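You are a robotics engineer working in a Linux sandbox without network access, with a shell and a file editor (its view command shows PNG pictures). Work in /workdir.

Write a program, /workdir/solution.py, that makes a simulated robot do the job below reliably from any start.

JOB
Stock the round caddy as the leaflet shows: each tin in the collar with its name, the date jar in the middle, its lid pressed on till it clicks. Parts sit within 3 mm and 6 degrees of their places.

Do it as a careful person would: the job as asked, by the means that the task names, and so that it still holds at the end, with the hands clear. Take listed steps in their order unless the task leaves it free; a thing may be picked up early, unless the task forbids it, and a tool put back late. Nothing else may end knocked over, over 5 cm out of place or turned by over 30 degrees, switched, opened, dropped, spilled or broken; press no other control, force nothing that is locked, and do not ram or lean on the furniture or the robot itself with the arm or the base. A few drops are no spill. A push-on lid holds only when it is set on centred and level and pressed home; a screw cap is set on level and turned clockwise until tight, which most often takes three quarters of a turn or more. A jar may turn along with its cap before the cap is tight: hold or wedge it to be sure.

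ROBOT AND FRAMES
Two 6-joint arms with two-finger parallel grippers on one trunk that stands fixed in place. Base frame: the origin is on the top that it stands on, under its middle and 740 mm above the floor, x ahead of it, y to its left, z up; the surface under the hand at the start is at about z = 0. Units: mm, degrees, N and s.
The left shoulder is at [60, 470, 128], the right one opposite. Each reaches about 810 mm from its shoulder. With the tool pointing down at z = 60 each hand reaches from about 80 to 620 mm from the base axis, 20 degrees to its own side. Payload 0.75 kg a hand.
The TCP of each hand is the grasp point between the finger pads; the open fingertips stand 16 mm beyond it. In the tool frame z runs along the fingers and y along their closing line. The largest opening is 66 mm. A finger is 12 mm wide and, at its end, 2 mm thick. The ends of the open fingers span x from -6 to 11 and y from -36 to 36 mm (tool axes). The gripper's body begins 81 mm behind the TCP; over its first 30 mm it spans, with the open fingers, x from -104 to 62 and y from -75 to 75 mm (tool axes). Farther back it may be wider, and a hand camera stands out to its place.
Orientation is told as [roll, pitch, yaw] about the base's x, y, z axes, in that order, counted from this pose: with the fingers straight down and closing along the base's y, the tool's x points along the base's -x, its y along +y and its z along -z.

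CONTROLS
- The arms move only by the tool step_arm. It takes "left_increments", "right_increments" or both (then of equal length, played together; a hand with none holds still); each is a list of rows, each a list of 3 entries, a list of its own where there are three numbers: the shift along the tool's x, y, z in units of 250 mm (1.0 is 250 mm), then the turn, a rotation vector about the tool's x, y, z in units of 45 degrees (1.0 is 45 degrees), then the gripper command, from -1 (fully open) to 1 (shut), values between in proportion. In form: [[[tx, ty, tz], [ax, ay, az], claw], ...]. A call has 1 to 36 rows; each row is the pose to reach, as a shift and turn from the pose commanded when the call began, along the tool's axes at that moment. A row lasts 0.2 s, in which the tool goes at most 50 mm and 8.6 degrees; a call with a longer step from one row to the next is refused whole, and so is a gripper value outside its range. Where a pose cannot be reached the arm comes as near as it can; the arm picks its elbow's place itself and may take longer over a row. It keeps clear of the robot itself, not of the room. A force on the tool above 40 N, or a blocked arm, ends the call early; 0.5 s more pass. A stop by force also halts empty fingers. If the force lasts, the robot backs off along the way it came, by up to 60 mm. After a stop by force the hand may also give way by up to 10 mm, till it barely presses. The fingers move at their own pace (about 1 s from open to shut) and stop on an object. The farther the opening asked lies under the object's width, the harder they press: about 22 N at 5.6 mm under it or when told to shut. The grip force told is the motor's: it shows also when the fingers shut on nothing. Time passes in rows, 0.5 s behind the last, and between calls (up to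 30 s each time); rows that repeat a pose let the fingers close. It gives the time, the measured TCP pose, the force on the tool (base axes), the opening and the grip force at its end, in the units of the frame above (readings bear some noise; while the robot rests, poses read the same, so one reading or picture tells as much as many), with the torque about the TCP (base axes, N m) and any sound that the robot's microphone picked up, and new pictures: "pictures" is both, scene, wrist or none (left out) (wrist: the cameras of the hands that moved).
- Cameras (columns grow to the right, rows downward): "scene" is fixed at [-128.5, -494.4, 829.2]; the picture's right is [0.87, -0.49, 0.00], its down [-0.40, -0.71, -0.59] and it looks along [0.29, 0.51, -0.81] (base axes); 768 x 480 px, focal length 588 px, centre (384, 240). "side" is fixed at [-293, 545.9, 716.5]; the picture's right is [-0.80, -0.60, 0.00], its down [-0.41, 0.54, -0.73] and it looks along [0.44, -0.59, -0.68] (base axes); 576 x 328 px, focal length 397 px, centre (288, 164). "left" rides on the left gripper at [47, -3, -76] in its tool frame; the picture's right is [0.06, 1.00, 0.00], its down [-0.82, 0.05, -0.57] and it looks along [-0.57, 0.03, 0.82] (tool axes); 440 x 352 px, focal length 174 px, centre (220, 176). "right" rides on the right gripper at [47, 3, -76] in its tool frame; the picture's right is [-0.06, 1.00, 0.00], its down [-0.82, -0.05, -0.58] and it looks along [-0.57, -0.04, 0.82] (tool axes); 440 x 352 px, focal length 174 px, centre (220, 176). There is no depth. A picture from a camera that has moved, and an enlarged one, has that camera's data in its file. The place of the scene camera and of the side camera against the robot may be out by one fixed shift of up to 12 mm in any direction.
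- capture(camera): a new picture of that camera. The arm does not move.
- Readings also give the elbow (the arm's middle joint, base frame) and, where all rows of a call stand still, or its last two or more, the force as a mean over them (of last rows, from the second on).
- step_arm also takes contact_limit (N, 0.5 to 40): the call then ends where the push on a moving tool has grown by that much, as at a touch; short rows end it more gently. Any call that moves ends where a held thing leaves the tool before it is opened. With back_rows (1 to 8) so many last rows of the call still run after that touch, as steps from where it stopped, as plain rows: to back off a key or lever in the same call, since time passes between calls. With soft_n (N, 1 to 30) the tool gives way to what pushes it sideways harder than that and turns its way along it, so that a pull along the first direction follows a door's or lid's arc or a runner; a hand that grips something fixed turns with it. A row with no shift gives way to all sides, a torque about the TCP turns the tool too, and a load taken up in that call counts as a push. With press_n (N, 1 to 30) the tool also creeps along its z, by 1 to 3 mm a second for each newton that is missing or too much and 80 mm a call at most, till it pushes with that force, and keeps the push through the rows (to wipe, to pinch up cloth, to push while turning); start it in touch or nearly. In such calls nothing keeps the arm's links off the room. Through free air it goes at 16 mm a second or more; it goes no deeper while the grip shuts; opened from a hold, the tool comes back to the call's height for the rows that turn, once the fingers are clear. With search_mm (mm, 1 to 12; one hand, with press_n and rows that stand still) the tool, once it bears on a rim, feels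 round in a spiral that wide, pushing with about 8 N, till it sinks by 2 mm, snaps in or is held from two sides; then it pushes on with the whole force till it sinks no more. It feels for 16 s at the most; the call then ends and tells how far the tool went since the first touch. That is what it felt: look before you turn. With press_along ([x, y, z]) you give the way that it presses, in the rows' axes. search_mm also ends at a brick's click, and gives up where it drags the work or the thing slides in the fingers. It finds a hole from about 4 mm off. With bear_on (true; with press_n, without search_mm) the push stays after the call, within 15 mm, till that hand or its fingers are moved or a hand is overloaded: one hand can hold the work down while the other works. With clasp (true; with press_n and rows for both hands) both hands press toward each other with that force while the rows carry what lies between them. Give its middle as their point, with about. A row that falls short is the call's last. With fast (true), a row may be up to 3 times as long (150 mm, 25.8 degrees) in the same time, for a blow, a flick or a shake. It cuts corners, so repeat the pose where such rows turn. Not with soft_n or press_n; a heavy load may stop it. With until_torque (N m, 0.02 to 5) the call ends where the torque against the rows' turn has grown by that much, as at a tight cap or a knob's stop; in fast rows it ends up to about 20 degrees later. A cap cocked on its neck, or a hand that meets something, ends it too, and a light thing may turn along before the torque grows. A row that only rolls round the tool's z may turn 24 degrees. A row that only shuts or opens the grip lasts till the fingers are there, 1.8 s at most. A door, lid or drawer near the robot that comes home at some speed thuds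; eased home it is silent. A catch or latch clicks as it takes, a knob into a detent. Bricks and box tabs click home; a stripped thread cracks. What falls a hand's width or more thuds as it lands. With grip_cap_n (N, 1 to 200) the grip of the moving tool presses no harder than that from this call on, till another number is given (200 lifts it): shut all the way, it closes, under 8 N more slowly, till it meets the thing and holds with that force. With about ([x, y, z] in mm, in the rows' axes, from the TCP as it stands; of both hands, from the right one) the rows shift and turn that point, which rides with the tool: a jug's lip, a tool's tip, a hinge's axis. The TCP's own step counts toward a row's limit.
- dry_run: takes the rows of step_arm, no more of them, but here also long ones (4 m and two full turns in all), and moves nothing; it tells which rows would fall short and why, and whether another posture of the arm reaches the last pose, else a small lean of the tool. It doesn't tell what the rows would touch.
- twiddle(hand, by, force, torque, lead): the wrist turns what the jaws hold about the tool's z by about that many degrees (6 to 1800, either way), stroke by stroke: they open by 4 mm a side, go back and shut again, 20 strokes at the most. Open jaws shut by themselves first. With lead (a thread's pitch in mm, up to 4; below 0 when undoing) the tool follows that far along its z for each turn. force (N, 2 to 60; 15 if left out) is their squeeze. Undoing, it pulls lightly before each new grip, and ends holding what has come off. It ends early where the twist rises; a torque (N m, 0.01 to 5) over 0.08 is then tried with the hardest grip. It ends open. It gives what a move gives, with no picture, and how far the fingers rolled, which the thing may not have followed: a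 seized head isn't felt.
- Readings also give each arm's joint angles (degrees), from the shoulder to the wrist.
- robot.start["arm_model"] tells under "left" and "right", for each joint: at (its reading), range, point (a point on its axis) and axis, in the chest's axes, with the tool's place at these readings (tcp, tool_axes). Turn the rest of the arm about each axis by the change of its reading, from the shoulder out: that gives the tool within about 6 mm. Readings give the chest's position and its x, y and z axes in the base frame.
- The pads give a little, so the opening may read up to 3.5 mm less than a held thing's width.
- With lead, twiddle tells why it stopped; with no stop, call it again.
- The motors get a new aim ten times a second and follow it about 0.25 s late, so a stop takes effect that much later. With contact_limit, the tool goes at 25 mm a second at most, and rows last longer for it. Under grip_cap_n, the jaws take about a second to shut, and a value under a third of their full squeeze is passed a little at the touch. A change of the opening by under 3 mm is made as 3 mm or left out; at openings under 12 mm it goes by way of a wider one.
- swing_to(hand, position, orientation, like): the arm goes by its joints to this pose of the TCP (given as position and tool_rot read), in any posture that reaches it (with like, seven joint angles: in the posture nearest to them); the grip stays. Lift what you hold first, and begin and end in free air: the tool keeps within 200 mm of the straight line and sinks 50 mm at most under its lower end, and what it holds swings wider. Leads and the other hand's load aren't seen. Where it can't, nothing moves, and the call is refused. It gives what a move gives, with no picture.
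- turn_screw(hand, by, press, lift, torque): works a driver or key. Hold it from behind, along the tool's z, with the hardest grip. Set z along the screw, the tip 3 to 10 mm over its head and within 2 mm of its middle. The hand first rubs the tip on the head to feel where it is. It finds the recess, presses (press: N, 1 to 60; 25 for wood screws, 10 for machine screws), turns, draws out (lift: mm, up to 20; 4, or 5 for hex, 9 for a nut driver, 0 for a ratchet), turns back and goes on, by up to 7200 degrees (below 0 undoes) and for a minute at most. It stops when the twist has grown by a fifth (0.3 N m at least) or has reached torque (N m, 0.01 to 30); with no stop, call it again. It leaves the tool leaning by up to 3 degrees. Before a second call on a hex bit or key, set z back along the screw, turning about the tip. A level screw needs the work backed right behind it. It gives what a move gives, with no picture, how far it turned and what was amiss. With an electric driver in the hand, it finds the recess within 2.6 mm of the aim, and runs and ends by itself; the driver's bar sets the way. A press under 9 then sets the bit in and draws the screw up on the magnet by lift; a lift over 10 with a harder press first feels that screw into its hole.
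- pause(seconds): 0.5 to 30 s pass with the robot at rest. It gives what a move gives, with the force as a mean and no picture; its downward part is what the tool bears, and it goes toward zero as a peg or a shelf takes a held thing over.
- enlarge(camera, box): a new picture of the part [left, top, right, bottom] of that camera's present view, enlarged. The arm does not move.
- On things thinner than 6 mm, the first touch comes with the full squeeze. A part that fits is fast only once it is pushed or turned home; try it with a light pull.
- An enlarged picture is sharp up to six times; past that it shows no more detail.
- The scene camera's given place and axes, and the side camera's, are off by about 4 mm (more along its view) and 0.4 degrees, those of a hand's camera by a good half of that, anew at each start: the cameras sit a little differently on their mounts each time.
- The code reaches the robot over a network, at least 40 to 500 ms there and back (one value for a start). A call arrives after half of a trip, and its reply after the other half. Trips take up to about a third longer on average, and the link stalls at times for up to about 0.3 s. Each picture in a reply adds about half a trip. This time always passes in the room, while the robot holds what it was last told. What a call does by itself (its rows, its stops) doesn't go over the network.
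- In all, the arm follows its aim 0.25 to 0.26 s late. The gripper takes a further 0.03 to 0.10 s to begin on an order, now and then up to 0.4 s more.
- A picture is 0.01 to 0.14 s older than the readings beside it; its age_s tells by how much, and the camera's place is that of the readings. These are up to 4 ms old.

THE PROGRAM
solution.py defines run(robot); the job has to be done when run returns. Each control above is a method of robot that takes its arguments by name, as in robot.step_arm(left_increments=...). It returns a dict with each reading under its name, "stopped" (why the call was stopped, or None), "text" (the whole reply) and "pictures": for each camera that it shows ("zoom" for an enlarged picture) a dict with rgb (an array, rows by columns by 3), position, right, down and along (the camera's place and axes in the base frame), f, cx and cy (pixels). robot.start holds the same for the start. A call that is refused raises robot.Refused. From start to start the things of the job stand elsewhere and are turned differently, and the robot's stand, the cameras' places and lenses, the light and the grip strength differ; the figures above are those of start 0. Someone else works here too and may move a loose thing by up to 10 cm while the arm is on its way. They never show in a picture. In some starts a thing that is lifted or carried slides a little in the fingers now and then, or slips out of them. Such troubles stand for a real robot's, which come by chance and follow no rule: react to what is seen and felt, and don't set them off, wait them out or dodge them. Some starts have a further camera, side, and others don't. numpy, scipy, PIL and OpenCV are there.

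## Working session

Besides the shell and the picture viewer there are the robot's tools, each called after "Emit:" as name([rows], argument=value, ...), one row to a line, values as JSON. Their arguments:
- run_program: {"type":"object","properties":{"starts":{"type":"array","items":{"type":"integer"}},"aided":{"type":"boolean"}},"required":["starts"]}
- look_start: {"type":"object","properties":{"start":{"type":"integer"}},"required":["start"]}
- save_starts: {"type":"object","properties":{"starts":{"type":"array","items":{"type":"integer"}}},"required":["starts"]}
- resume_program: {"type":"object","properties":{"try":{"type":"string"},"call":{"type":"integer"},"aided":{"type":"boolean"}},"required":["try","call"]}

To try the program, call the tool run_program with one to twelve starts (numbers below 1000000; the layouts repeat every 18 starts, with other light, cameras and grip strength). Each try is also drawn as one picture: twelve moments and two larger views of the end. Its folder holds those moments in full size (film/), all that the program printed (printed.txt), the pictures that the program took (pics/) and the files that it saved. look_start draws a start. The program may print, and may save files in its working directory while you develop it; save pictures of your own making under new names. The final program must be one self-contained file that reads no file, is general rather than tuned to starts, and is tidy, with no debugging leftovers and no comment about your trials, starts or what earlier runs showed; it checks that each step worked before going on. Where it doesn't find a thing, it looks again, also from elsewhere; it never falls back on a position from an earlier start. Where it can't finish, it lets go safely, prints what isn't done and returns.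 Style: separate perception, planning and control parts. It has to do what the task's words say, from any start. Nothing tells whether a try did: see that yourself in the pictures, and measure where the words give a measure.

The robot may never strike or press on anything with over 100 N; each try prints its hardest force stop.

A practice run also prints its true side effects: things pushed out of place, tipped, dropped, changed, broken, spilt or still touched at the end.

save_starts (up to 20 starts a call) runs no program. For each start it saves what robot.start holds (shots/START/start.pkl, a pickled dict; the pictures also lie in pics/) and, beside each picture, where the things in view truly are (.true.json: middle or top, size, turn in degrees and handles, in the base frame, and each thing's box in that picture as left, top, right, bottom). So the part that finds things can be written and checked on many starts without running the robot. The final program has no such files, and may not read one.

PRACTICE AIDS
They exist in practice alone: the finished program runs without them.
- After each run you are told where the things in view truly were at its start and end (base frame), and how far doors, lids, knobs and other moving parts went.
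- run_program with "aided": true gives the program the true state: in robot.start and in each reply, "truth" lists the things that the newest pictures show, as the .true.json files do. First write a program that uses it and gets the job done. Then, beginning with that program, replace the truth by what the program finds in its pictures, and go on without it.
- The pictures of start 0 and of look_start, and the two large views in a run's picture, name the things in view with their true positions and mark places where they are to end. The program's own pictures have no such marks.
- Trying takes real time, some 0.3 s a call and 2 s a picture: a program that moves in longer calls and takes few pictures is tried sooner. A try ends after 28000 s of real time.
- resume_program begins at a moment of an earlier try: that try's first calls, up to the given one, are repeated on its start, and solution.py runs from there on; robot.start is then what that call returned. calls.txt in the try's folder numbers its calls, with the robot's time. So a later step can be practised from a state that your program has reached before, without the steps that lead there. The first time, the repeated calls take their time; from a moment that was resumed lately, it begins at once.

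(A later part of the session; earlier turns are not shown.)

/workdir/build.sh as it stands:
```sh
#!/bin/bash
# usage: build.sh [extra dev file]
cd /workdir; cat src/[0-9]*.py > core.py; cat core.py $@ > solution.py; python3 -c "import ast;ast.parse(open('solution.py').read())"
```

```bash
cd /workdir; cat dev_log.py dev_a.py dev_drop.py dev_c.py t_drop.py td.sh summ.sh; nproc; free -g
```

```text
# ---------------- dev only ----------------
import pickle,sys,time,traceback
np.set_printoptions(precision=1,suppress=True,linewidth=200)
SHOTS=[];EVENTS=[]
def tilt(p):return angle_between(p.axis,UP)/DEG
def _wrap(obj,name,after):
    f=getattr(obj,name) if not isinstance(obj,dict) else obj[name]
    def g(*a,**k):
        r=f(*a,**k);after(r,*a,**k);return r
    if isinstance(obj,dict):obj[name]=g
    else:setattr(obj,name,g)
def _shot(r,arm):
    SHOTS.append(dict(side=r.side,q=r.q,opening=r.opening,picture=r.picture,cal=arm.calibration.state.copy(),truth=arm.reply.get('truth'),clock=arm.reply['clock']))
    x=TRUE.get(str(HELD[0])+' tin') or TRUE.get(HELD[0])
    print('      shot',len(SHOTS)-1,arm.side,'t=%.0f'%arm.reply['clock'],arm.pose.p,'open %.1f'%arm.opening,'true',x and (x['centre'],x['yaw'],x['tilt']))
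_wrap(Arm,'shoot',_shot)
def _ev(kind,name,pose):EVENTS.append((kind,len(SHOTS)-1,name,pose.R,pose.p))
def _hand(r,view,shape,hold,down):
    print('        in hand %.2f'%r.agreement,r.pose.p,np.arcsin(r.pose.axis[:2])/DEG);_ev('hand',shape.height,r.pose)
_wrap(globals(),'find_in_hand',_hand)
def _plan(r,pl,name):
    room=pl.room
    if r:print('  plan',name,r.side,'%.1f'%r.cost,'tilt %.0f'%(np.arctan2(r.hold.inverse().axis[0],-r.hold.inverse().axis[2])/DEG),'final' if r.final else (r.target.p,r.target.axis),'from',room.parts[name].p,'%.0f'%tilt(room.parts[name]))
_wrap(Planner,'plan_move',_plan)
def _parts(r,*a):
    print('        parts',' '.join('%s %s %.0f'%(n,p.p,tilt(p)) for n,p in r.items()))
    for n,p in r.items():_ev('part',SHAPES[n].height,p)
_wrap(globals(),'find_parts',_parts)
def _learn(r,cal,shot,camera,fit):
    e=fit.pose.minus(cal.caddy());print('        caddy %.2f n=%d'%(fit.support,fit.count),e[3:],e[:3]/DEG,'at',cal.caddy().p[:2],'%.1f'%(cal.caddy().yaw/DEG));_ev('caddy',0,camera.inverse()@fit.pose)
_wrap(Calibration,'learn',_learn)
TRUE={};HELD=[None]
def _take(r,arm,reply):
    t=reply.get('truth');t=t['things'] if isinstance(t,dict) else t
    for x in t or []:
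        o=TRUE.get(x['name']);TRUE[x['name']]=x
        if o and x['name'].replace(' tin','')!=HELD[0] and (norm(np.subtract(o['centre'],x['centre']))>3.5 or abs(o['tilt']-x['tilt'])>4):print('      MOVED',x['name'],o['centre'],o['yaw'],o['tilt'],'->',x['centre'],x['yaw'],x['tilt'])
_wrap(Arm,'take_in',_take)
def _straight(r,arm,goal,step_mm=8,free=True):
    e=arm.pose.minus(goal);print('          straight',goal.p,'err',e[3:],e[:3]/DEG,'F',arm.reply[arm.side+'_force'])
_wrap(Arm,'move_straight',_straight)
def logged(main):
    def run(robot):
        out=sys.stdout;sys.stdout=open('log.txt','w',buffering=1);t0=time.process_time()
        robot=Counted(robot)
        try: main(robot)
        except Exception: traceback.print_exc(file=sys.stdout);print(traceback.format_exc()[-300:],file=out)
        print('cpu',time.process_time()-t0)
        pickle.dump(dict(start=robot.start,shots=SHOTS,events=EVENTS,trace=TRACE),open('shots.pkl','wb'))
    return run
class Counted:
    def __init__(s,robot,n=0):s.__dict__.update(_r=robot,n=n)
    def __getattr__(s,k):
        v=getattr(s._r,k)
        if not callable(v) or k=='Refused':return v
        def f(*a,**kw):
            s.n+=1;r=v(*a,**kw)
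            extra=[l for l in r.get('text','').split('\n') if l and not l.startswith(('left_','right_','chest','clock','truth','left joints','right joints'))]
            if extra and k!='dry_run':print('      TEXT',s.n,[e[:200] for e in extra])
            return r
        return f
def _plain(o):
    if isinstance(o,Pose):return ('Pose',o.R,o.p)
    if isinstance(o,dict):return {k:_plain(v) for k,v in o.items()}
    return o
def _rich(o):
    if isinstance(o,tuple) and len(o)==3 and isinstance(o[0],str):return Pose(o[1],o[2])
    if isinstance(o,dict):return {k:_rich(v) for k,v in o.items()}
    return o
def snapshot(job,tag):
    c=job.rig.calibration;r=job.room
    d=dict(start0=getattr(job,'start0',job.rig.robot.start),cal=(c.state,c.covariance,None),parts=r.parts,seated=r.seated,leaf=r.leaflet and r.leaflet.pose,spots=job.room.bare_spots,busy=job.rig.arm.side,load=job.rig.load and dict(name=job.rig.load.name,hold=job.rig.load.hold,move=dict(vars(job.rig.load.move))),
      arms={s:dict(terms=a.lag.terms,cov=a.lag.covariance,claw=a.claw,command=a.command,q=a.q,opening=a.opening) for s,a in job.rig.arms.items()})
    pickle.dump(_plain(d),open(f'snap{job.rig.robot.n}.pkl','wb'));print('== call',job.rig.robot.n,tag)
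def restore(robot,folder,n):
    d=_rich(pickle.load(open(f'/workdir/runs/{folder}/snap{n}.pkl','rb')));robot.n=n;now=robot.start
    robot.__dict__['start']=d['start0'];job=Job(robot);c=job.rig.calibration;r=job.room
    c.state,c.covariance=d['cal'][:2];r.parts=d['parts'];r.seated=d['seated'];r.leaflet=d['leaf'] and Leaflet(d['leaf']);job.room.bare_spots=d['spots'];job.rig.arm=job.rig.arms[d['busy']]
    if d.get('load') and 'tool' in d['load']['move']:job.rig.load=Load(d['load']['name'],Move(**d['load']['move']),d['load']['hold'],d['load']['hold'])
    job.lid_clicked=LID in r.seated
    for s,a in job.rig.arms.items():
        e=d['arms'][s];a.lag.terms=e['terms'];a.lag.covariance=e['cov'];a.claw=e['claw'];a.command=e['command'];a.q=e['q'];a.opening=e['opening']
    return job
_stock=Job.stock
def _stock2(job,name):HELD[0]=name;snapshot(job,name);return _stock(job,name)
Job.stock=_stock2
TRACE=[]
def _trace(r,arm,commands,**k):
    TRACE.append(dict(side=arm.side,cmd=arm.chain.inverse(arm.command),q=arm.q,F=np.array(arm.reply[arm.side+'_force']),T=np.array(arm.reply[arm.side+'_ft_torque']),n=len(commands)))
_wrap(Arm,'play',_trace)

_init=Job.__init__
def _init2(job,robot):JOB[:]=[job];_init(job,robot)
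Job.__init__=_init2;JOB=[]
_clear=Rig.get_clear
def _clear2(rig):snapshot(JOB[0],'recover');return _clear(rig)
Rig.get_clear=_clear2
def _lower(r,job,t):print('   lowered',(job.rig.arm.pose@job.rig.load.hold).p-t.p)
_wrap(Job,'lower_onto',_lower)
_press=Arm.press
def _press2(arm,*a):
    n=len(TRACE);_press(arm,*a);print('   PRESS',arm.sounds,[t['F'].round().tolist() for t in TRACE[n:]])
Arm.press=_press2

def _sees(f,sc,name,shots,seat):print('   SEAT',name,bool(f),f and ('%.2f %.1f %.1f'%(f.agreement,f.mismatch(name),tilt(f.pose)),f.shape.top(f.pose)-f.shape.top(seat)))
_wrap(Scout,'sight_seated',_sees);LAST=[None]
_wrap(globals(),'sight',lambda r,*a,**k:LAST.__setitem__(0,r))
def _conf(r,sc,name,doubt):
    p=sc.room.parts[name];print('        confirmed',name,p.p,'%.0f'%tilt(p),'%.2f'%LAST[0].agreement);_ev('part',SHAPES[name].height,p)
_wrap(Scout,'confirm',_conf)
_follow=Arm.follow
def _follow2(arm,path,free=True):
    try:_follow(arm,path,free)
    finally:
        e=path[-1].p-arm.pose.p
        if free and norm(e*[1,1,.6])>5:print('      MISS',e)
Arm.follow=_follow2
def _route(r,chain,solids,start,goal,body,loaded):
    if loaded:print('      route',len(r),' '.join('%d,%d,%d'%tuple(p.p) for p in r[::3]))
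_wrap(globals(),'plan_route',_route)
_run=run
def main(robot):
    _run(robot);snapshot(JOB[0],'end')
run=logged(main)

# dev: drops parts on purpose, to collect pictures of fallen parts
DROP={};RNG=[None]
_travel=Rig.travel
def _travel2(rig,goal):
    load,arm=rig.load,rig.arm
    mode=load and DROP.pop(load.name,None)
    if not mode:return _travel(rig,goal)
    rng=RNG[0]
    body=np.vstack([hand_points(arm.opening),load.hold.to_world(load.shape.skin)])
    path=plan_route(arm.chain,rig.room.solids(),arm.pose,goal,body,True)
    k=int(len(path)*(rng.uniform(0.55,0.85) if 'late' in mode else rng.uniform(0.2,0.65)))
    arm.follow(path[:k]);rest=path[k:k+5]
    if 'tilt' in mode:
        out=unit((arm.pose.p-arm.chain.shoulder)*[1,1,0]);ax=rot_z(rng.uniform(-1.4,1.4))@np.cross(out,UP)
        arm.move_straight(arm.pose.shifted(rng.uniform(25,50)*UP),10)
        arm.move_straight(arm.pose.turned(swing(arm.pose.axis,rot_vec(ax*rng.uniform(45,58)*DEG)@-UP)),10,free=False)
        arm.set_opening(66)
    else:
        arm.claw=-1.0;arm.follow(rest,free=False)
    print('DROPPED',load.name,mode,arm.pose.p)
    arm.move_straight(backed(arm.pose,35).shifted(25*UP),10,free=False);arm.set_opening(0)
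    raise Trouble('dev drop')
Rig.travel=_travel2
def truth_pose(job,name):
    x=TRUE.get(name+' tin') or TRUE[name];c=TRUE['round caddy']
    return np.array(x['centre'])+(job.room.caddy.p-c['centre'])*[1,1,0],x['tilt']
_search=Scout.search
def _search2(sc,name):
    try:_search(sc,name)
    finally:
        m,t=truth_pose(JOB[0],name);p=sc.room.parts.get(name)
        snapshot(JOB[0],'searched')
        print('SEARCHED',name,'shot',len(SHOTS)-1,'true',m,t,'found',p and (SHAPES[name].middle(p)-m,round(tilt(p))))
Scout.search=_search2
def setup(robot,modes,names=LEAFLET_ORDER[2:]):
    RNG[0]=rng=np.random.default_rng(int(abs(robot.start['left_position'][0]*1000+robot.start['right_position'][1]*77)))
    for n in names:DROP[n]=modes[rng.integers(len(modes))]
def main(robot):
    setup(robot,['late','late','tilt','tilt','tilt late','early'])
    job=Job(robot);job.persist(job.survey)
    for n in LEAFLET_ORDER[:2]:job.stock(n)
    for n in LEAFLET_ORDER[2:]:
        HELD[0]=n;snapshot(job,n)
        try:
            if n not in job.room.parts:job.scout.search(n)
            job.advance(n)
        except Trouble as t:
            print('T',t)
            try:
                job.rig.get_clear()
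                if job.rig.load:job.stock(n);continue
                job.scout.searches.clear()
                last=job.room.parts.pop(n);job.rig.use(nearest_side(job.rig.chains,last.p))
                job.scout.look_from(job.scout.stations_round(last.p))
                m,t=truth_pose(job,n);snapshot(job,'searched');print('SEARCHED',n,'shot',len(SHOTS)-1,'true',m,t,'last',last.p)
                job.room.parts[n]=Pose(p=m-23*UP)
            except Trouble as t:print('TT',t)
    job.rig.park()
run=logged(main)
# labelled cases from batch 024; python3 t_drop.py [part i of 2]
from offl import *
import re
def cases(prefix='024'):
    for f in sorted(glob.glob(f'runs/{prefix}*')):
        f=f[5:];S=None;mode=None;tr={}
        for l in open(f'runs/{f}/log.txt'):
            if l.startswith('== call'):n=int(l.split()[2])
            if l.startswith('DROPPED'):mode=re.search(r'(tilt late|tilt|late|early)',l).group(1)
            m=re.match(r'SEARCHED (.*) shot (\d+) true \[(.*?)\] (\S+) last \[(.*?)\]',l)
            if m:
                S=S or shots_of(f)
                yield dict(f=f,n=n,name=m[1],k=int(m[2]),true=np.array(m[3].split(),float),tilt=float(m[4]),last=np.array(m[5].split(),float),mode=mode,S=S)
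def setup_case(c):
    job=offline(c['f'],c['n']);views=job.scout.views([as_shot(s) for s in c['S'][c['k']-3:c['k']+1]])
    return job,views
if __name__=='__main__':
    stat=collections.defaultdict(list)
    for c in cases():
        job=offline(c['f'],c['n'])
        on=norm((c['true']-job.room.caddy.p)[:2])<138
        stat[c['mode']].append('%s%d/%d'%('C' if on else '',c['tilt'],norm((c['true']-c['last'])[:2])))
    for k,v in stat.items():say(k,' '.join(v))
export OMP_NUM_THREADS=1 OPENBLAS_NUM_THREADS=1; (python3 t_drop2.py 0 $@ > /tmp/a0 & python3 t_drop2.py 1 $@ > /tmp/a1; wait); sort -n /tmp/a0 /tmp/a1
#!/bin/bash
for d in runs/$1*; do echo "#### $d"; grep -E "Looking again|MOVED|NOT SEEN|MISS|TEXT|Error|Trouble:|^cpu" $d/log.txt | grep -v "heard: snap'\]$" | cut -c1-${2:-170} | uniq -c | head -${3:-14}; done
2
               total        used        free      shared  buff/cache   available
Mem:               3           0           3           0           0           3
Swap:              0           0           0
```

```bash
cd /workdir; ./build.sh; wc -l solution.py; cat t_drop2.py t_drop3.py offl.py; du -sh runs; df -h . | tail -1
```

```text
2014 solution.py
from t_drop import *
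want=[int(a) for a in sys.argv[2:]]
for i,c in enumerate(cases()):
    if (want and i not in want) or (want.index(i) if want else i)%2!=int(sys.argv[1]):continue
    job,views=setup_case(c);room=job.room;name=c['name'];room.parts.pop(name,None)
    t=time.time()
    r=sight_fallen(views,name,c['last'],(200,200),room.caddy,room.fixed+room.other_parts(name));t=time.time()-t
    al=sorted([x for x in r if x],key=lambda x:-x.merit);r=[]
    for x in al:
        if all(norm(x.middle-o.middle)>40 for o in r):r.append(x)
    r.sort(key=lambda x:x.mismatch(name))
    good=lambda x:norm(x.middle-c['true'])<10 and abs(x.pose.lean/DEG-c['tilt'])<12
    d=lambda x:'%.2f mm%.1f e%.0f l%.0f'%(x.agreement,x.mismatch(name),norm(x.middle-c['true']),x.pose.lean/DEG) if x else '-'
    g=next((x for x in al if good(x)),None);b=next((x for x in r if not good(x)),None);bv=best_views(views,c['true'])
    ps=painted_share(bv,name,c['true'][None])[0] if bv else 0
    res='OK ' if r and good(r[0]) else 'BAD' if r and r[0].mismatch(name)<4 else 'no '
    say('%2d'%i,'%-4s'%name[:4],'C' if norm((c['true']-room.caddy.p)[:2])<138 else ' ','%3d'%c['tilt'],'v%d'%len(bv),'p%.2f'%ps,res,d(g),'|',d(b) if b and b.mismatch(name)<4.5 else '','%.0fs'%t,flush=True)
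from t_drop import *
want=[int(a) for a in sys.argv[1:]];ims=[]
for i,c in enumerate(cases()):
    if i not in want:continue
    job,views=setup_case(c);m=c['true'];vs=best_views(views,m)
    sh=TIN_SHAPE
    axes=[np.cos(t*DEG)*UP+np.sin(t*DEG)*w for t in [c['tilt']] for w in around(48)]
    poses=[Pose(swing(UP,a),m-23*a) for a in axes]
    starts=scan(vs,sh,poses,level_grid(6,1.5,(-3,0,3)),1.5,keep=6)
    fits=[refine(vs,sh,p,spread(4,4,4,3),(2.5,2,1.5,1.2,1,.8)).pose for _,p in starts]
    a,p=max(((agreement(vs,sh,p),p) for p in fits),key=lambda x:x[0]);say(i,c['name'],'%.2f'%a,sh.middle(p)-m,round(p.lean/DEG),c['tilt'],tin_paint(vs,p,[])*10,np.array(TIN_PAINTS[c['name']])*10)
    row=[]
    for v in vs[:3]:
        ctr=v.project(m);s=45/v.pixel_size(m);M=np.array([[75/s,0,75-ctr[0]*75/s],[0,75/s,75-ctr[1]*75/s]])
        im=cv2.warpAffine(v.rgb,M,(150,150),flags=cv2.INTER_CUBIC)
        for q in v.edge_points(sh,p)[1]@M[:,:2].T+M[:,2]:cv2.circle(im,(int(round(q[0])),int(round(q[1]))),0,(0,255,255),-1)
        row.append(im)
    ims+=row+[np.zeros((150,150,3),np.uint8)]*(3-len(row))
sheet(ims,9)
# offline job from a snapshot (logging silenced; use say())
import sys,os,pickle,time,glob,builtins,collections
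exec(open('/workdir/core.py').read()+open('/workdir/dev_log.py').read())
say=builtins.print
def print(*a,**k):pass
class Fake:
    Refused=Exception;start=None;n=0
def offline(folder,n):return restore(Fake(),folder,n)
def snaps(folder):return sorted(int(os.path.basename(f)[4:-4]) for f in glob.glob(f'/workdir/runs/{folder}/snap*.pkl'))
def shots_of(folder):return pickle.load(open(f'/workdir/runs/{folder}/shots.pkl','rb'))['shots']
def as_shot(s):return Shot(s['side'],s['q'],s['opening'],s['picture'])
def truth_of(shots):
    T={}
    for s in shots:
        t=s['truth'];t=t['things'] if isinstance(t,dict) else t
        T.update({x['name'].replace(' tin',''):x for x in t or []})
    return T
def sheet(ims,cols,out='v/a.png'):
    h=max(i.shape[0] for i in ims);w=max(i.shape[1] for i in ims)
    M=np.zeros((h*((len(ims)+cols-1)//cols),w*cols,3),np.uint8)
    for k,i in enumerate(ims):M[k//cols*h:k//cols*h+i.shape[0],k%cols*w:k%cols*w+i.shape[1]]=np.clip(i,0,255)
    cv2.imwrite(out,M[...,::-1])
4.6G	runs
/dev/vda        252G  6.1G   76G   8% /
```

Emit:
run_program(starts=[52,53,54,55,56,57])

```text
start 52: the program ran to its end; ended at 2239 s after 751 calls; force stops 9, the hardest at 70 N; side effects: none; picture: runs/025_start52/film.png
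truly, at the start (base frame, mm): round caddy middle [255.0, 50.0, 16.0], turned -90.0 degrees; walnut tin middle [138.0, -192.0, 33.0], turned -180.0 degrees; sesame tin middle [310.0, 256.0, 33.0], turned -83.0 degrees; coconut tin middle [86.0, 301.0, 23.0], turned -13.0 degrees; cardamom tin middle [147.0, -282.0, 33.0], turned 144.0 degrees; ghee tin middle [217.0, 243.0, 33.0], turned 149.0 degrees; pumpkin seed tin middle [253.0, -172.0, 33.0], turned -86.0 degrees; cashew tin middle [233.0, 351.0, 33.0], turned -30.0 degrees; pistachio tin middle [357.0, 419.0, 30.0], turned -157.0 degrees; date jar middle [321.0, -152.0, 43.0], turned -174.0 degrees; date jar lid middle [292.0, -263.0, 28.0], turned 22.0 degrees; jar board middle [256.0, -214.0, 5.0], turned -86.0 degrees; leaflet middle [533.0, 80.0, 133.0], turned -89.0 degrees; tin board middle [266.0, 321.0, 5.0], turned -90.0 degrees
truly, at the end (base frame, mm): round caddy middle [255.0, 50.0, 16.0], turned -90.0 degrees; walnut tin middle [180.0, 82.0, 43.0], turned 173.0 degrees; sesame tin middle [179.0, 19.0, 43.0], turned -67.0 degrees; coconut tin middle [223.0, -25.0, 43.0], turned -43.0 degrees; cardamom tin middle [287.0, -26.0, 43.0], turned 144.0 degrees; ghee tin middle [330.0, 19.0, 43.0], turned 142.0 degrees; pumpkin seed tin middle [331.0, 82.0, 43.0], turned -41.0 degrees; cashew tin middle [286.0, 126.0, 43.0], turned -128.0 degrees; pistachio tin middle [224.0, 126.0, 43.0], turned 116.0 degrees; date jar middle [255.0, 50.0, 53.0], turned -156.0 degrees; date jar lid middle [255.0, 50.0, 97.0], turned 44.0 degrees; tin board middle [266.0, 321.0, 5.0], turned -90.0 degrees; jar board middle [256.0, -214.0, 5.0], turned -86.0 degrees
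Looking again: the date jar is not where it was.
Looking again: the date jar lid is not where it was.
Looking again: the date jar lid is not where it was.
Looking again: the left arm did not finish its move (stopped in row 16 (left hand): the force on the tool passed its limit at 52 N (the readings are from after the stop); the commanded pose is now the measured one).
Looking again: the left arm did not finish its move (stopped in row 30 (left hand): the force on the tool passed its limit at 40 N (the readings are from after the stop); the commanded pose is now the measured one).
Looking again: the right arm did not finish its move (stopped in row 18 (right hand): the force on the tool passed its limit at 70 N (the readings are from after the stop); the commanded pose is now the measured one).
Looking again: the right arm did not finish its move (stopped in row 16 (right hand): the force on the tool passed its limit at 55 N (the readings are from after the stop); the commanded pose is now the measured one).
Looking again: the right arm did not finish its move (stopped in row 24 (right hand): the force on the tool passed its limit at 40 N (the readings are from after the stop); the commanded pose is now the measured one).
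Looking again: the left arm did not finish its move (out of reach).
Looking again: the right arm did not finish its move (stopped in row 18 (right hand): the force on the tool passed its limit at 50 N (the readings are from after the stop); the commanded pose is now the measured one).
Looking again: the right arm did not finish its move (stopped in row 25 (right hand): the force on the tool passed its limit at 40 N (the readings are from after the stop); the commanded pose is now the measured one).
Looking again: there is no way to take the date jar lid.
Looking again: the right arm did not finish its move (stopped in row 15 (right hand): the force on the tool passed its limit at 44 N (the readings are from after the stop); the commanded pose is now the measured one).
Looking again: the right arm did not finish its move (stopped in row 24 (right hand): the force on the tool passed its limit at 40 N (the readings are from after the stop); the commanded pose is now the measured one).
Looking again: there is no way to take the date jar lid.
Giving up: trying again does not help.
Not done: date jar lid not in place.

start 53: the program ran to its end; ended at 919 s after 388 calls; force stops 0; side effects: none; picture: runs/025_start53/film.png
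truly, at the start (base frame, mm): round caddy middle [316.0, -3.0, 16.0], turned -91.0 degrees; walnut tin middle [160.0, -227.0, 30.0], turned 68.0 degrees; sesame tin middle [188.0, 233.0, 33.0], turned -162.0 degrees; coconut tin middle [220.0, 346.0, 33.0], turned 79.0 degrees; cardamom tin middle [167.0, -322.0, 30.0], turned -110.0 degrees; ghee tin middle [292.0, 234.0, 33.0], turned -70.0 degrees; pumpkin seed tin middle [282.0, -189.0, 33.0], turned -167.0 degrees; cashew tin middle [305.0, 307.0, 33.0], turned -90.0 degrees; pistachio tin middle [395.0, 306.0, 33.0], turned -39.0 degrees; date jar middle [380.0, -220.0, 43.0], turned -86.0 degrees; date jar lid middle [347.0, -306.0, 28.0], turned 94.0 degrees; tin board middle [305.0, 265.0, 5.0], turned -90.0 degrees; jar board middle [299.0, -265.0, 5.0], turned -86.0 degrees; leaflet middle [593.0, 37.0, 133.0], turned -91.0 degrees
truly, at the end (base frame, mm): round caddy middle [316.0, -3.0, 16.0], turned -90.0 degrees; walnut tin middle [239.0, 29.0, 43.0], turned 59.0 degrees; sesame tin middle [240.0, -35.0, 43.0], turned -133.0 degrees; coconut tin middle [284.0, -78.0, 43.0], turned 49.0 degrees; cardamom tin middle [346.0, -80.0, 43.0], turned -102.0 degrees; ghee tin middle [390.0, -35.0, 43.0], turned -97.0 degrees; pumpkin seed tin middle [392.0, 27.0, 43.0], turned -115.0 degrees; cashew tin middle [348.0, 72.0, 43.0], turned -22.0 degrees; pistachio tin middle [285.0, 73.0, 43.0], turned -63.0 degrees; date jar middle [316.0, -2.0, 53.0], turned -60.0 degrees; date jar lid middle [316.0, -2.0, 97.0], turned 124.0 degrees; jar board middle [299.0, -265.0, 5.0], turned -86.0 degrees; tin board middle [305.0, 265.0, 5.0], turned -90.0 degrees
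Looking again: the left arm did not finish its move (stopped in row 15 (left hand): the held thing left the tool; the commanded pose is now the measured one).
Looking again: the right arm did not finish its move (stopped in row 8 (right hand): the held thing left the tool; the commanded pose is now the measured one).
The caddy is stocked.

start 54: the program ran to its end; ended at 895 s after 338 calls; force stops 0; side effects: none; picture: runs/025_start54/film.png
truly, at the start (base frame, mm): round caddy middle [209.0, -1.0, 16.0], turned -89.0 degrees; walnut tin middle [59.0, -209.0, 28.0], turned -58.0 degrees; sesame tin middle [317.0, 193.0, 33.0], turned -33.0 degrees; coconut tin middle [94.0, 336.0, 33.0], turned -124.0 degrees; cardamom tin middle [57.0, -288.0, 28.0], turned 98.0 degrees; ghee tin middle [70.0, 217.0, 31.0], turned -13.0 degrees; pumpkin seed tin middle [151.0, -208.0, 33.0], turned -157.0 degrees; cashew tin middle [261.0, 294.0, 33.0], turned 72.0 degrees; pistachio tin middle [183.0, 362.0, 30.0], turned -23.0 degrees; date jar middle [301.0, -224.0, 43.0], turned -113.0 degrees; date jar lid middle [226.0, -324.0, 28.0], turned 32.0 degrees; leaflet middle [480.0, -75.0, 133.0], turned -92.0 degrees; jar board middle [205.0, -265.0, 5.0], turned -90.0 degrees; tin board middle [205.0, 265.0, 5.0], turned -90.0 degrees
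truly, at the end (base frame, mm): round caddy middle [209.0, -1.0, 16.0], turned -89.0 degrees; walnut tin middle [133.0, 29.0, 43.0], turned -109.0 degrees; sesame tin middle [134.0, -33.0, 43.0], turned -48.0 degrees; coconut tin middle [179.0, -77.0, 43.0], turned 134.0 degrees; cardamom tin middle [241.0, -76.0, 43.0], turned 77.0 degrees; ghee tin middle [285.0, -31.0, 43.0], turned 37.0 degrees; pumpkin seed tin middle [285.0, 30.0, 43.0], turned 136.0 degrees; cashew tin middle [239.0, 75.0, 43.0], turned -26.0 degrees; pistachio tin middle [177.0, 74.0, 43.0], turned -55.0 degrees; date jar middle [210.0, -2.0, 53.0], turned -75.0 degrees; date jar lid middle [210.0, -2.0, 97.0], turned 59.0 degrees; tin board middle [205.0, 265.0, 5.0], turned -90.0 degrees; jar board middle [205.0, -265.0, 5.0], turned -90.0 degrees
Looking again: the date jar lid is not where it was.
The caddy is stocked.

start 55: the program ran to its end; ended at 891 s after 346 calls; force stops 0; side effects: none; picture: runs/025_start55/film.png
truly, at the start (base frame, mm): round caddy middle [352.0, 48.0, 16.0], turned -90.0 degrees; walnut tin middle [213.0, -177.0, 29.0], turned -118.0 degrees; sesame tin middle [372.0, 230.0, 33.0], turned 92.0 degrees; coconut tin middle [222.0, 442.0, 23.0], turned 179.0 degrees; cardamom tin middle [256.0, -313.0, 31.0], turned -50.0 degrees; ghee tin middle [287.0, 257.0, 33.0], turned -8.0 degrees; pumpkin seed tin middle [384.0, -139.0, 33.0], turned 76.0 degrees; cashew tin middle [356.0, 370.0, 33.0], turned -97.0 degrees; pistachio tin middle [445.0, 363.0, 33.0], turned 47.0 degrees; date jar middle [477.0, -227.0, 43.0], turned -83.0 degrees; date jar lid middle [366.0, -253.0, 28.0], turned 15.0 degrees; jar board middle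 [354.0, -216.0, 5.0], turned -89.0 degrees; tin board middle [344.0, 305.0, 5.0], turned -87.0 degrees; leaflet middle [642.0, 37.0, 133.0], turned -91.0 degrees
truly, at the end (base frame, mm): round caddy middle [352.0, 48.0, 16.0], turned -90.0 degrees; walnut tin middle [277.0, 80.0, 43.0], turned -163.0 degrees; sesame tin middle [276.0, 17.0, 43.0], turned 108.0 degrees; coconut tin middle [320.0, -27.0, 43.0], turned 28.0 degrees; cardamom tin middle [382.0, -29.0, 43.0], turned 24.0 degrees; ghee tin middle [428.0, 16.0, 43.0], turned -15.0 degrees; pumpkin seed tin middle [428.0, 78.0, 43.0], turned 171.0 degrees; cashew tin middle [383.0, 124.0, 43.0], turned -52.0 degrees; pistachio tin middle [321.0, 123.0, 43.0], turned 7.0 degrees; date jar middle [351.0, 48.0, 53.0], turned -53.0 degrees; date jar lid middle [351.0, 48.0, 97.0], turned 38.0 degrees; tin board middle [344.0, 305.0, 5.0], turned -87.0 degrees; jar board middle [354.0, -216.0, 5.0], turned -89.0 degrees
The caddy is stocked.

start 56: the program ran to its end; ended at 1420 s after 498 calls; force stops 0; side effects: none; picture: runs/025_start56/film.png
truly, at the start (base frame, mm): round caddy middle [305.0, 100.0, 16.0], turned -90.0 degrees; walnut tin middle [191.0, -68.0, 30.0], turned 86.0 degrees; sesame tin middle [359.0, 319.0, 33.0], turned 11.0 degrees; coconut tin middle [211.0, 433.0, 33.0], turned 26.0 degrees; cardamom tin middle [258.0, -306.0, 23.0], turned -151.0 degrees; ghee tin middle [250.0, 331.0, 33.0], turned 85.0 degrees; pumpkin seed tin middle [262.0, -85.0, 33.0], turned 170.0 degrees; cashew tin middle [410.0, 432.0, 33.0], turned -109.0 degrees; pistachio tin middle [319.0, 405.0, 33.0], turned -84.0 degrees; date jar middle [429.0, -100.0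, 43.0], turned 100.0 degrees; date jar lid middle [376.0, -204.0, 28.0], turned 162.0 degrees; jar board middle [305.0, -165.0, 5.0], turned -90.0 degrees; tin board middle [315.0, 380.0, 5.0], turned -78.0 degrees; leaflet middle [586.0, 52.0, 133.0], turned -90.0 degrees
truly, at the end (base frame, mm): round caddy middle [305.0, 100.0, 16.0], turned -90.0 degrees; walnut tin middle [191.0, -68.0, 30.0], turned 86.0 degrees; sesame tin middle [359.0, 319.0, 33.0], turned 11.0 degrees; coconut tin middle [211.0, 433.0, 33.0], turned 26.0 degrees; cardamom tin middle [258.0, -306.0, 23.0], turned -151.0 degrees; ghee tin middle [250.0, 331.0, 33.0], turned 85.0 degrees; pumpkin seed tin middle [262.0, -85.0, 33.0], turned 170.0 degrees; cashew tin middle [410.0, 432.0, 33.0], turned -109.0 degrees; pistachio tin middle [319.0, 405.0, 33.0], turned -84.0 degrees; date jar middle [306.0, 100.0, 53.0], turned 117.0 degrees; date jar lid middle [376.0, -204.0, 28.0], turned 162.0 degrees; tin board middle [315.0, 380.0, 5.0], turned -78.0 degrees; jar board middle [305.0, -165.0, 5.0], turned -90.0 degrees
Looking again: there is no way to take the date jar lid.
Looking again: there is no way to take the date jar lid.
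Looking again: the fingers did not shut on the date jar lid.
Looking again: the fingers did not shut on the date jar lid.
Looking again: the fingers did not shut on the date jar lid.
Looking again: the fingers did not shut on the date jar lid.
Looking again: the fingers did not shut on the date jar lid.
Looking again: there is no way to take the date jar lid.
Looking again: the fingers did not shut on the date jar lid.
Looking again: the date jar lid is not where it was.
Looking again: there is no way to take the date jar lid.
Looking again: the fingers did not shut on the date jar lid.
Looking again: the fingers did not shut on the date jar lid.
Looking again: the date jar lid is not where it was.
Giving up: trying again does not help.
Not done: date jar lid, pistachio, cashew, pumpkin seed, ghee, cardamom, coconut, sesame, walnut not in place.

start 57: the program ran to its end; ended at 1340 s after 525 calls; force stops 1, the hardest at 40 N; side effects: none; picture: runs/025_start57/film.png
truly, at the start (base frame, mm): round caddy middle [319.0, 11.0, 16.0], turned 174.0 degrees; walnut tin middle [152.0, -194.0, 27.0], turned -131.0 degrees; sesame tin middle [441.0, 286.0, 30.0], turned 50.0 degrees; coconut tin middle [144.0, 331.0, 23.0], turned 57.0 degrees; cardamom tin middle [263.0, -372.0, 28.0], turned 44.0 degrees; ghee tin middle [229.0, 251.0, 33.0], turned -6.0 degrees; pumpkin seed tin middle [260.0, -209.0, 33.0], turned -144.0 degrees; cashew tin middle [281.0, 327.0, 33.0], turned 2.0 degrees; pistachio tin middle [296.0, 232.0, 33.0], turned -90.0 degrees; date jar middle [378.0, -223.0, 43.0], turned 149.0 degrees; date jar lid middle [360.0, -310.0, 28.0], turned 90.0 degrees; jar board middle [305.0, -265.0, 5.0], turned -90.0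 degrees; tin board middle [305.0, 265.0, 5.0], turned -90.0 degrees; leaflet middle [589.0, 83.0, 133.0], turned -90.0 degrees
truly, at the end (base frame, mm): round caddy middle [319.0, 11.0, 16.0], turned 174.0 degrees; walnut tin middle [359.0, 83.0, 43.0], turned -76.0 degrees; sesame tin middle [296.0, 90.0, 43.0], turned -98.0 degrees; coconut tin middle [247.0, 51.0, 43.0], turned 13.0 degrees; cardamom tin middle [240.0, -13.0, 43.0], turned 41.0 degrees; ghee tin middle [279.0, -61.0, 43.0], turned 1.0 degrees; pumpkin seed tin middle [342.0, -67.0, 43.0], turned -136.0 degrees; cashew tin middle [391.0, -28.0, 43.0], turned -79.0 degrees; pistachio tin middle [397.0, 34.0, 43.0], turned -104.0 degrees; date jar middle [318.0, 11.0, 53.0], turned 173.0 degrees; date jar lid middle [318.0, 11.0, 97.0], turned 120.0 degrees; jar board middle [306.0, -265.0, 5.0], turned -90.0 degrees; tin board middle [305.0, 265.0, 5.0], turned -90.0 degrees
Looking again: the right arm did not finish its move (stopped in row 2 (right hand): the force on the tool passed its limit at 40 N (the readings are from after the stop); the commanded pose is now the measured one).
Looking again: the left arm did not finish its move (stopped in row 11 (left hand): the held thing left the tool; the commanded pose is now the measured one).
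Looking again: the ghee is not where it was.
Looking again: the left arm did not finish its move (stopped in row 8 (left hand): the held thing left the tool; the commanded pose is now the measured one).
Looking again: the walnut is not where it was.
Looking again: there is no way to take the walnut.
Looking again: there is no way to take the walnut.
The caddy is stocked.
```

View /workdir/runs/025_start56/film.png

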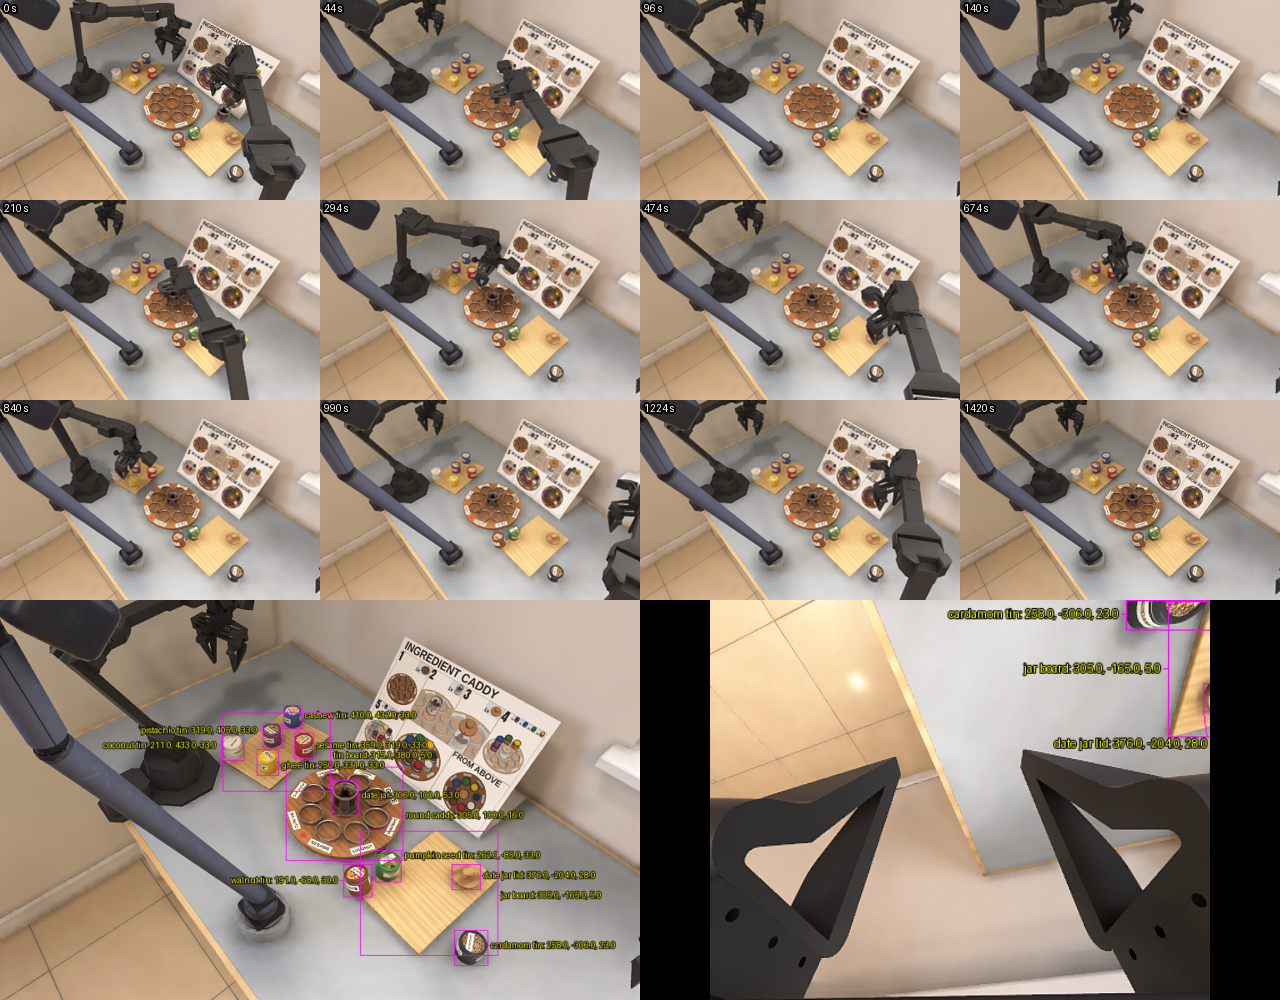

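```bash
cd /workdir; ls runs/025_start56 runs/025_start56/pics | head -30; ls runs/025_start56/pics | wc -l; head -20 runs/025_start56/calls.txt; cat show.py
```

```text
runs/025_start56:
calls.txt
film
film.png
pics
printed.txt
solution.py

runs/025_start56/pics:
000_left.json
000_left.png
000_right.json
000_right.png
000_scene.json
000_scene.png
000_side.json
000_side.png
010_right.json
010_right.png
013_right.json
013_right.png
016_right.json
016_right.png
019_right.json
019_right.png
021_right.json
021_right.png
024_right.json
024_right.png
027_right.json
408
1 0.9 s swing_to
2 7.2 s step_arm
3 8.2 s swing_to
4 15.6 s step_arm
5 23.7 s step_arm
6 25.4 s step_arm
7 26.3 s step_arm
8 31.4 s step_arm
9 32.3 s step_arm
10 38.3 s step_arm
11 39.1 s step_arm
12 44.0 s step_arm
13 44.9 s step_arm
14 48.8 s step_arm
15 49.6 s step_arm
16 53.1 s step_arm
17 54.0 s step_arm
18 58.2 s step_arm
19 59.1 s step_arm
20 63.5 s step_arm
# usage: show.py run shot...   draws recorded fits on shots
from sv import *
import glob
def load_run(r):
    f=(glob.glob(f'runs/{r}*/shots.pkl'))[0];d=pickle.load(open(f,'rb'));st=d['start']
    if 'arm_model' not in st or 'left' not in st['pictures']: st=d['start0']
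    chains={k:Chain(st,k) for k in('left','right')}
    mounts={k:told_pose(st,k).inverse()@camera_pose(st['pictures'][k]) for k in chains}
    return d,Calibration(chains,mounts)
def shot_of(d,cal,k):
    s=d['shots'][k];cal.state=s['cal'];return Shot(s['side'],s['q'],s['opening'],s['picture'])
BYH={46:TIN_SHAPE,66:JAR_SHAPE,35:LID_SHAPE,33:LID_SHAPE}
def overlay(d,cal,k,scale=1.0):
    sh=shot_of(d,cal,k);v=cal.view(sh);vt=cal.view(sh,True)
    im=cv2.resize(v.rgb,None,fx=scale,fy=scale,interpolation=cv2.INTER_CUBIC).clip(0,255).astype(np.uint8)
    for kind,j,name,R,p in d['events']:
        if j!=k:continue
        P=Pose(R,p)
        px={'part':lambda:v.edge_points(BYH[name],P),'hand':lambda:vt.edge_points(BYH[name],P),'caddy':lambda:v.edge_points(CaddyShape(),v.pose@P)}[kind]()[1]
        for q in (px+.5)*scale-.5:cv2.circle(im,(int(round(q[0])),int(round(q[1]))),0 if scale<1.5 else 1,{'part':(0,255,255),'hand':(0,255,0),'caddy':(255,0,255)}[kind],-1)
    cv2.putText(im,str(k),(4,im.shape[0]-6),0,.6,(255,255,0),1)
    return im
if __name__=='__main__':
    d,cal=load_run(sys.argv[1]);ks=[]
    for a in sys.argv[2:]: ks+=list(range(int(a.split(':')[0]),int(a.split(':')[1])+1)) if ':' in a else [int(a)]
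    sc=1.0 if len(ks)>4 else 1.5
    sheet([overlay(d,cal,k,sc)[:int(290*sc)] if False else overlay(d,cal,k,sc) for k in ks],min(len(ks),4 if sc==1 else 2),'v/a.png')
```

```bash
cd /workdir; cat t_survey.py | head -60; cat dev_survey.py; ls runs | sed 's/_.*//' | uniq -c | tr '\n' ' '; ls runs/*/shots.pkl | wc -l
```

```text
from offl import *
A=collections.defaultdict(list)
for folder in sorted(os.path.basename(f) for p in sys.argv[1:] for f in glob.glob(f'runs/{p}*')):
    if not snaps(folder) or not os.path.exists(f'runs/{folder}/shots.pkl'):continue
    job=offline(folder,snaps(folder)[0]);S=shots_of(folder)[:28];T=truth_of(S);views=job.scout.views(map(as_shot,S));job.room.parts={};t0=time.process_time()
    job.scout.note_parts(views,WORK_CENTRE,TABLE_HALF);t=time.process_time()-t0;o=[];off=job.room.caddy.p[:2]-T['round caddy']['centre'][:2]
    for n in LEAFLET_ORDER:
        if n not in job.room.parts:o.append(n+':MISSING');continue
        P=job.room.parts[n];f=sight(views,SHAPES[n],[P],3);e=SHAPES[n].middle(P)-T[n]['centre']-np.r_[off,0];de=P.lean/DEG-T[n]['tilt']
        if f:A[n].append((f.agreement,f.mismatch(n)))
        if norm(e)>6 or abs(de)>4:o.append('%s: e=%s dtilt %.0f (true %d)'%(n,e.round(),de,T[n]['tilt']))
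    say(folder,'%.0fs'%t,'; '.join(o))
for n,a in A.items():a=np.array(a);say(n,len(a),'agree min/med %.2f %.2f'%(a[:,0].min(),np.median(a[:,0])),'mismatch max %.1f'%a[:,1].max())

import pickle
np.set_printoptions(precision=2,suppress=True,linewidth=200)
def run(robot):
    import sys;sys.stdout=open('log.txt','w',buffering=1)
    st=robot.start
    chains={s:Chain(st,s) for s in('left','right')}
    mounts={s:told_pose(st,s).inverse()@camera_pose(st['pictures'][s]) for s in chains}
    cal=Calibration(chains,mounts);arms={s:Arm(robot,s,chains[s],cal) for s in chains}
    data=dict(start=st,views=[],moves=[])
    def go(a,v,picture=False):
        s=-1 if a.side=='left' else 1
        v=np.array([s*v[0]*DEG,v[1],v[2],v[3]*DEG,v[4]*DEG,v[5]*DEG])
        a.follow(sweep(a.chain,[arm_frame(a.chain,a.pose),v]),picture=picture)
        e=a.pose.minus(from_arm_frame(a.chain,v));print(a.side,'err',e[3:],e[:3]/DEG)
        if picture:
            data['views'].append(dict(side=a.side,q=a.q,opening=a.opening,pic=a.reply['pictures'][a.side],truth=a.reply.get('truth')))
            return a.view(a.reply['pictures'][a.side])
    for a in arms.values(): a.swing_to(a.pose.shifted(10*UP));go(a,(-15,230,215,0,0,0))
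    data['scene']=robot.capture(camera='scene')['pictures']['scene']
    v=View(data['scene']);f=find_caddy(v)
    if f is None: v=View(st['pictures']['side']);f=find_caddy(v)
    print('scene',f.support,f.pose.p)
    cal.reset_caddy(face_red_dot(v,f.pose) or f.pose)
    for a in arms.values():
        s=-1 if a.side=='left' else 1
        b,D=arm_frame(a.chain,Pose(TOOL_DOWN,cal.caddy().p))[:2];b=s*b/DEG
        for w in((b,min(D-70,500),190,0,0,0),(b-s*6,min(D-30,515),170,0,0,-50),(b+s*6,min(D-30,515),170,0,0,50),(b,min(D-90,560),165,0,-20,0),(b,min(D-10,470),180,12,12,0)):
            view=go(a,w,True);first=cal.looks[a.side]==0
            f=track_caddy(view,cal.caddy(),(),40,5,np.arange(-9,10,3)) if first else track_caddy(view,cal.caddy(),(),16,0,(-3,0,3))
            if f:
                e=f.pose.minus(cal.caddy());cal.learn(a.side,a.q,view.pose,f);print('   fit %.2f'%f.support,f.count,e[3:],e[:3]/DEG)
            else: print('   NOFIT')
        sl=cal.slots[a.side];k=np.r_[[1/DEG]*9,1,1,1]
        print(cal.state[sl]*k,'\n',np.sqrt(np.diag(cal.covariance))[sl]*k,cal.state[24:])
        for w in((50,430),(22,440),(20,330),(55,310),(55,180),(15,200)):
            go(a,(w[0],w[1],215,0,10,0),True)
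        if TEST:
            go(a,(b,500,150,0,0,0));g=a.pose;rng=np.random.default_rng(0)
            for k in range(16):
                g=g.shifted(rng.normal(size=3)*[2,2,1] if k%4 else [0,0,-12]);a.move_straight(g,4)
                e=a.pose.minus(g);p=a.pose.p
                if k%4==3:a.take_in(robot.pause(seconds=4))
                print('   small',k,e[3:],e[:3]/DEG,a.pose.p-p)
            print(a.lag.terms/DEG)
            go(a,(b,450,200,0,0,0))
        go(a,(-15,230,215,0,0,0))
    data['cal']=(cal.state,cal.covariance)
    pickle.dump(data,open('survey.pkl','wb'))
TEST=False
      1 002       1 003       1 004       1 005       1 006       1 007      10 008       1 009       1 010       1 011       3 012       1 013       3 014       1 015       1 016       1 017      12 018       1 019       1 020      12 021       4 022       2 023       8 024       6 025 43
```

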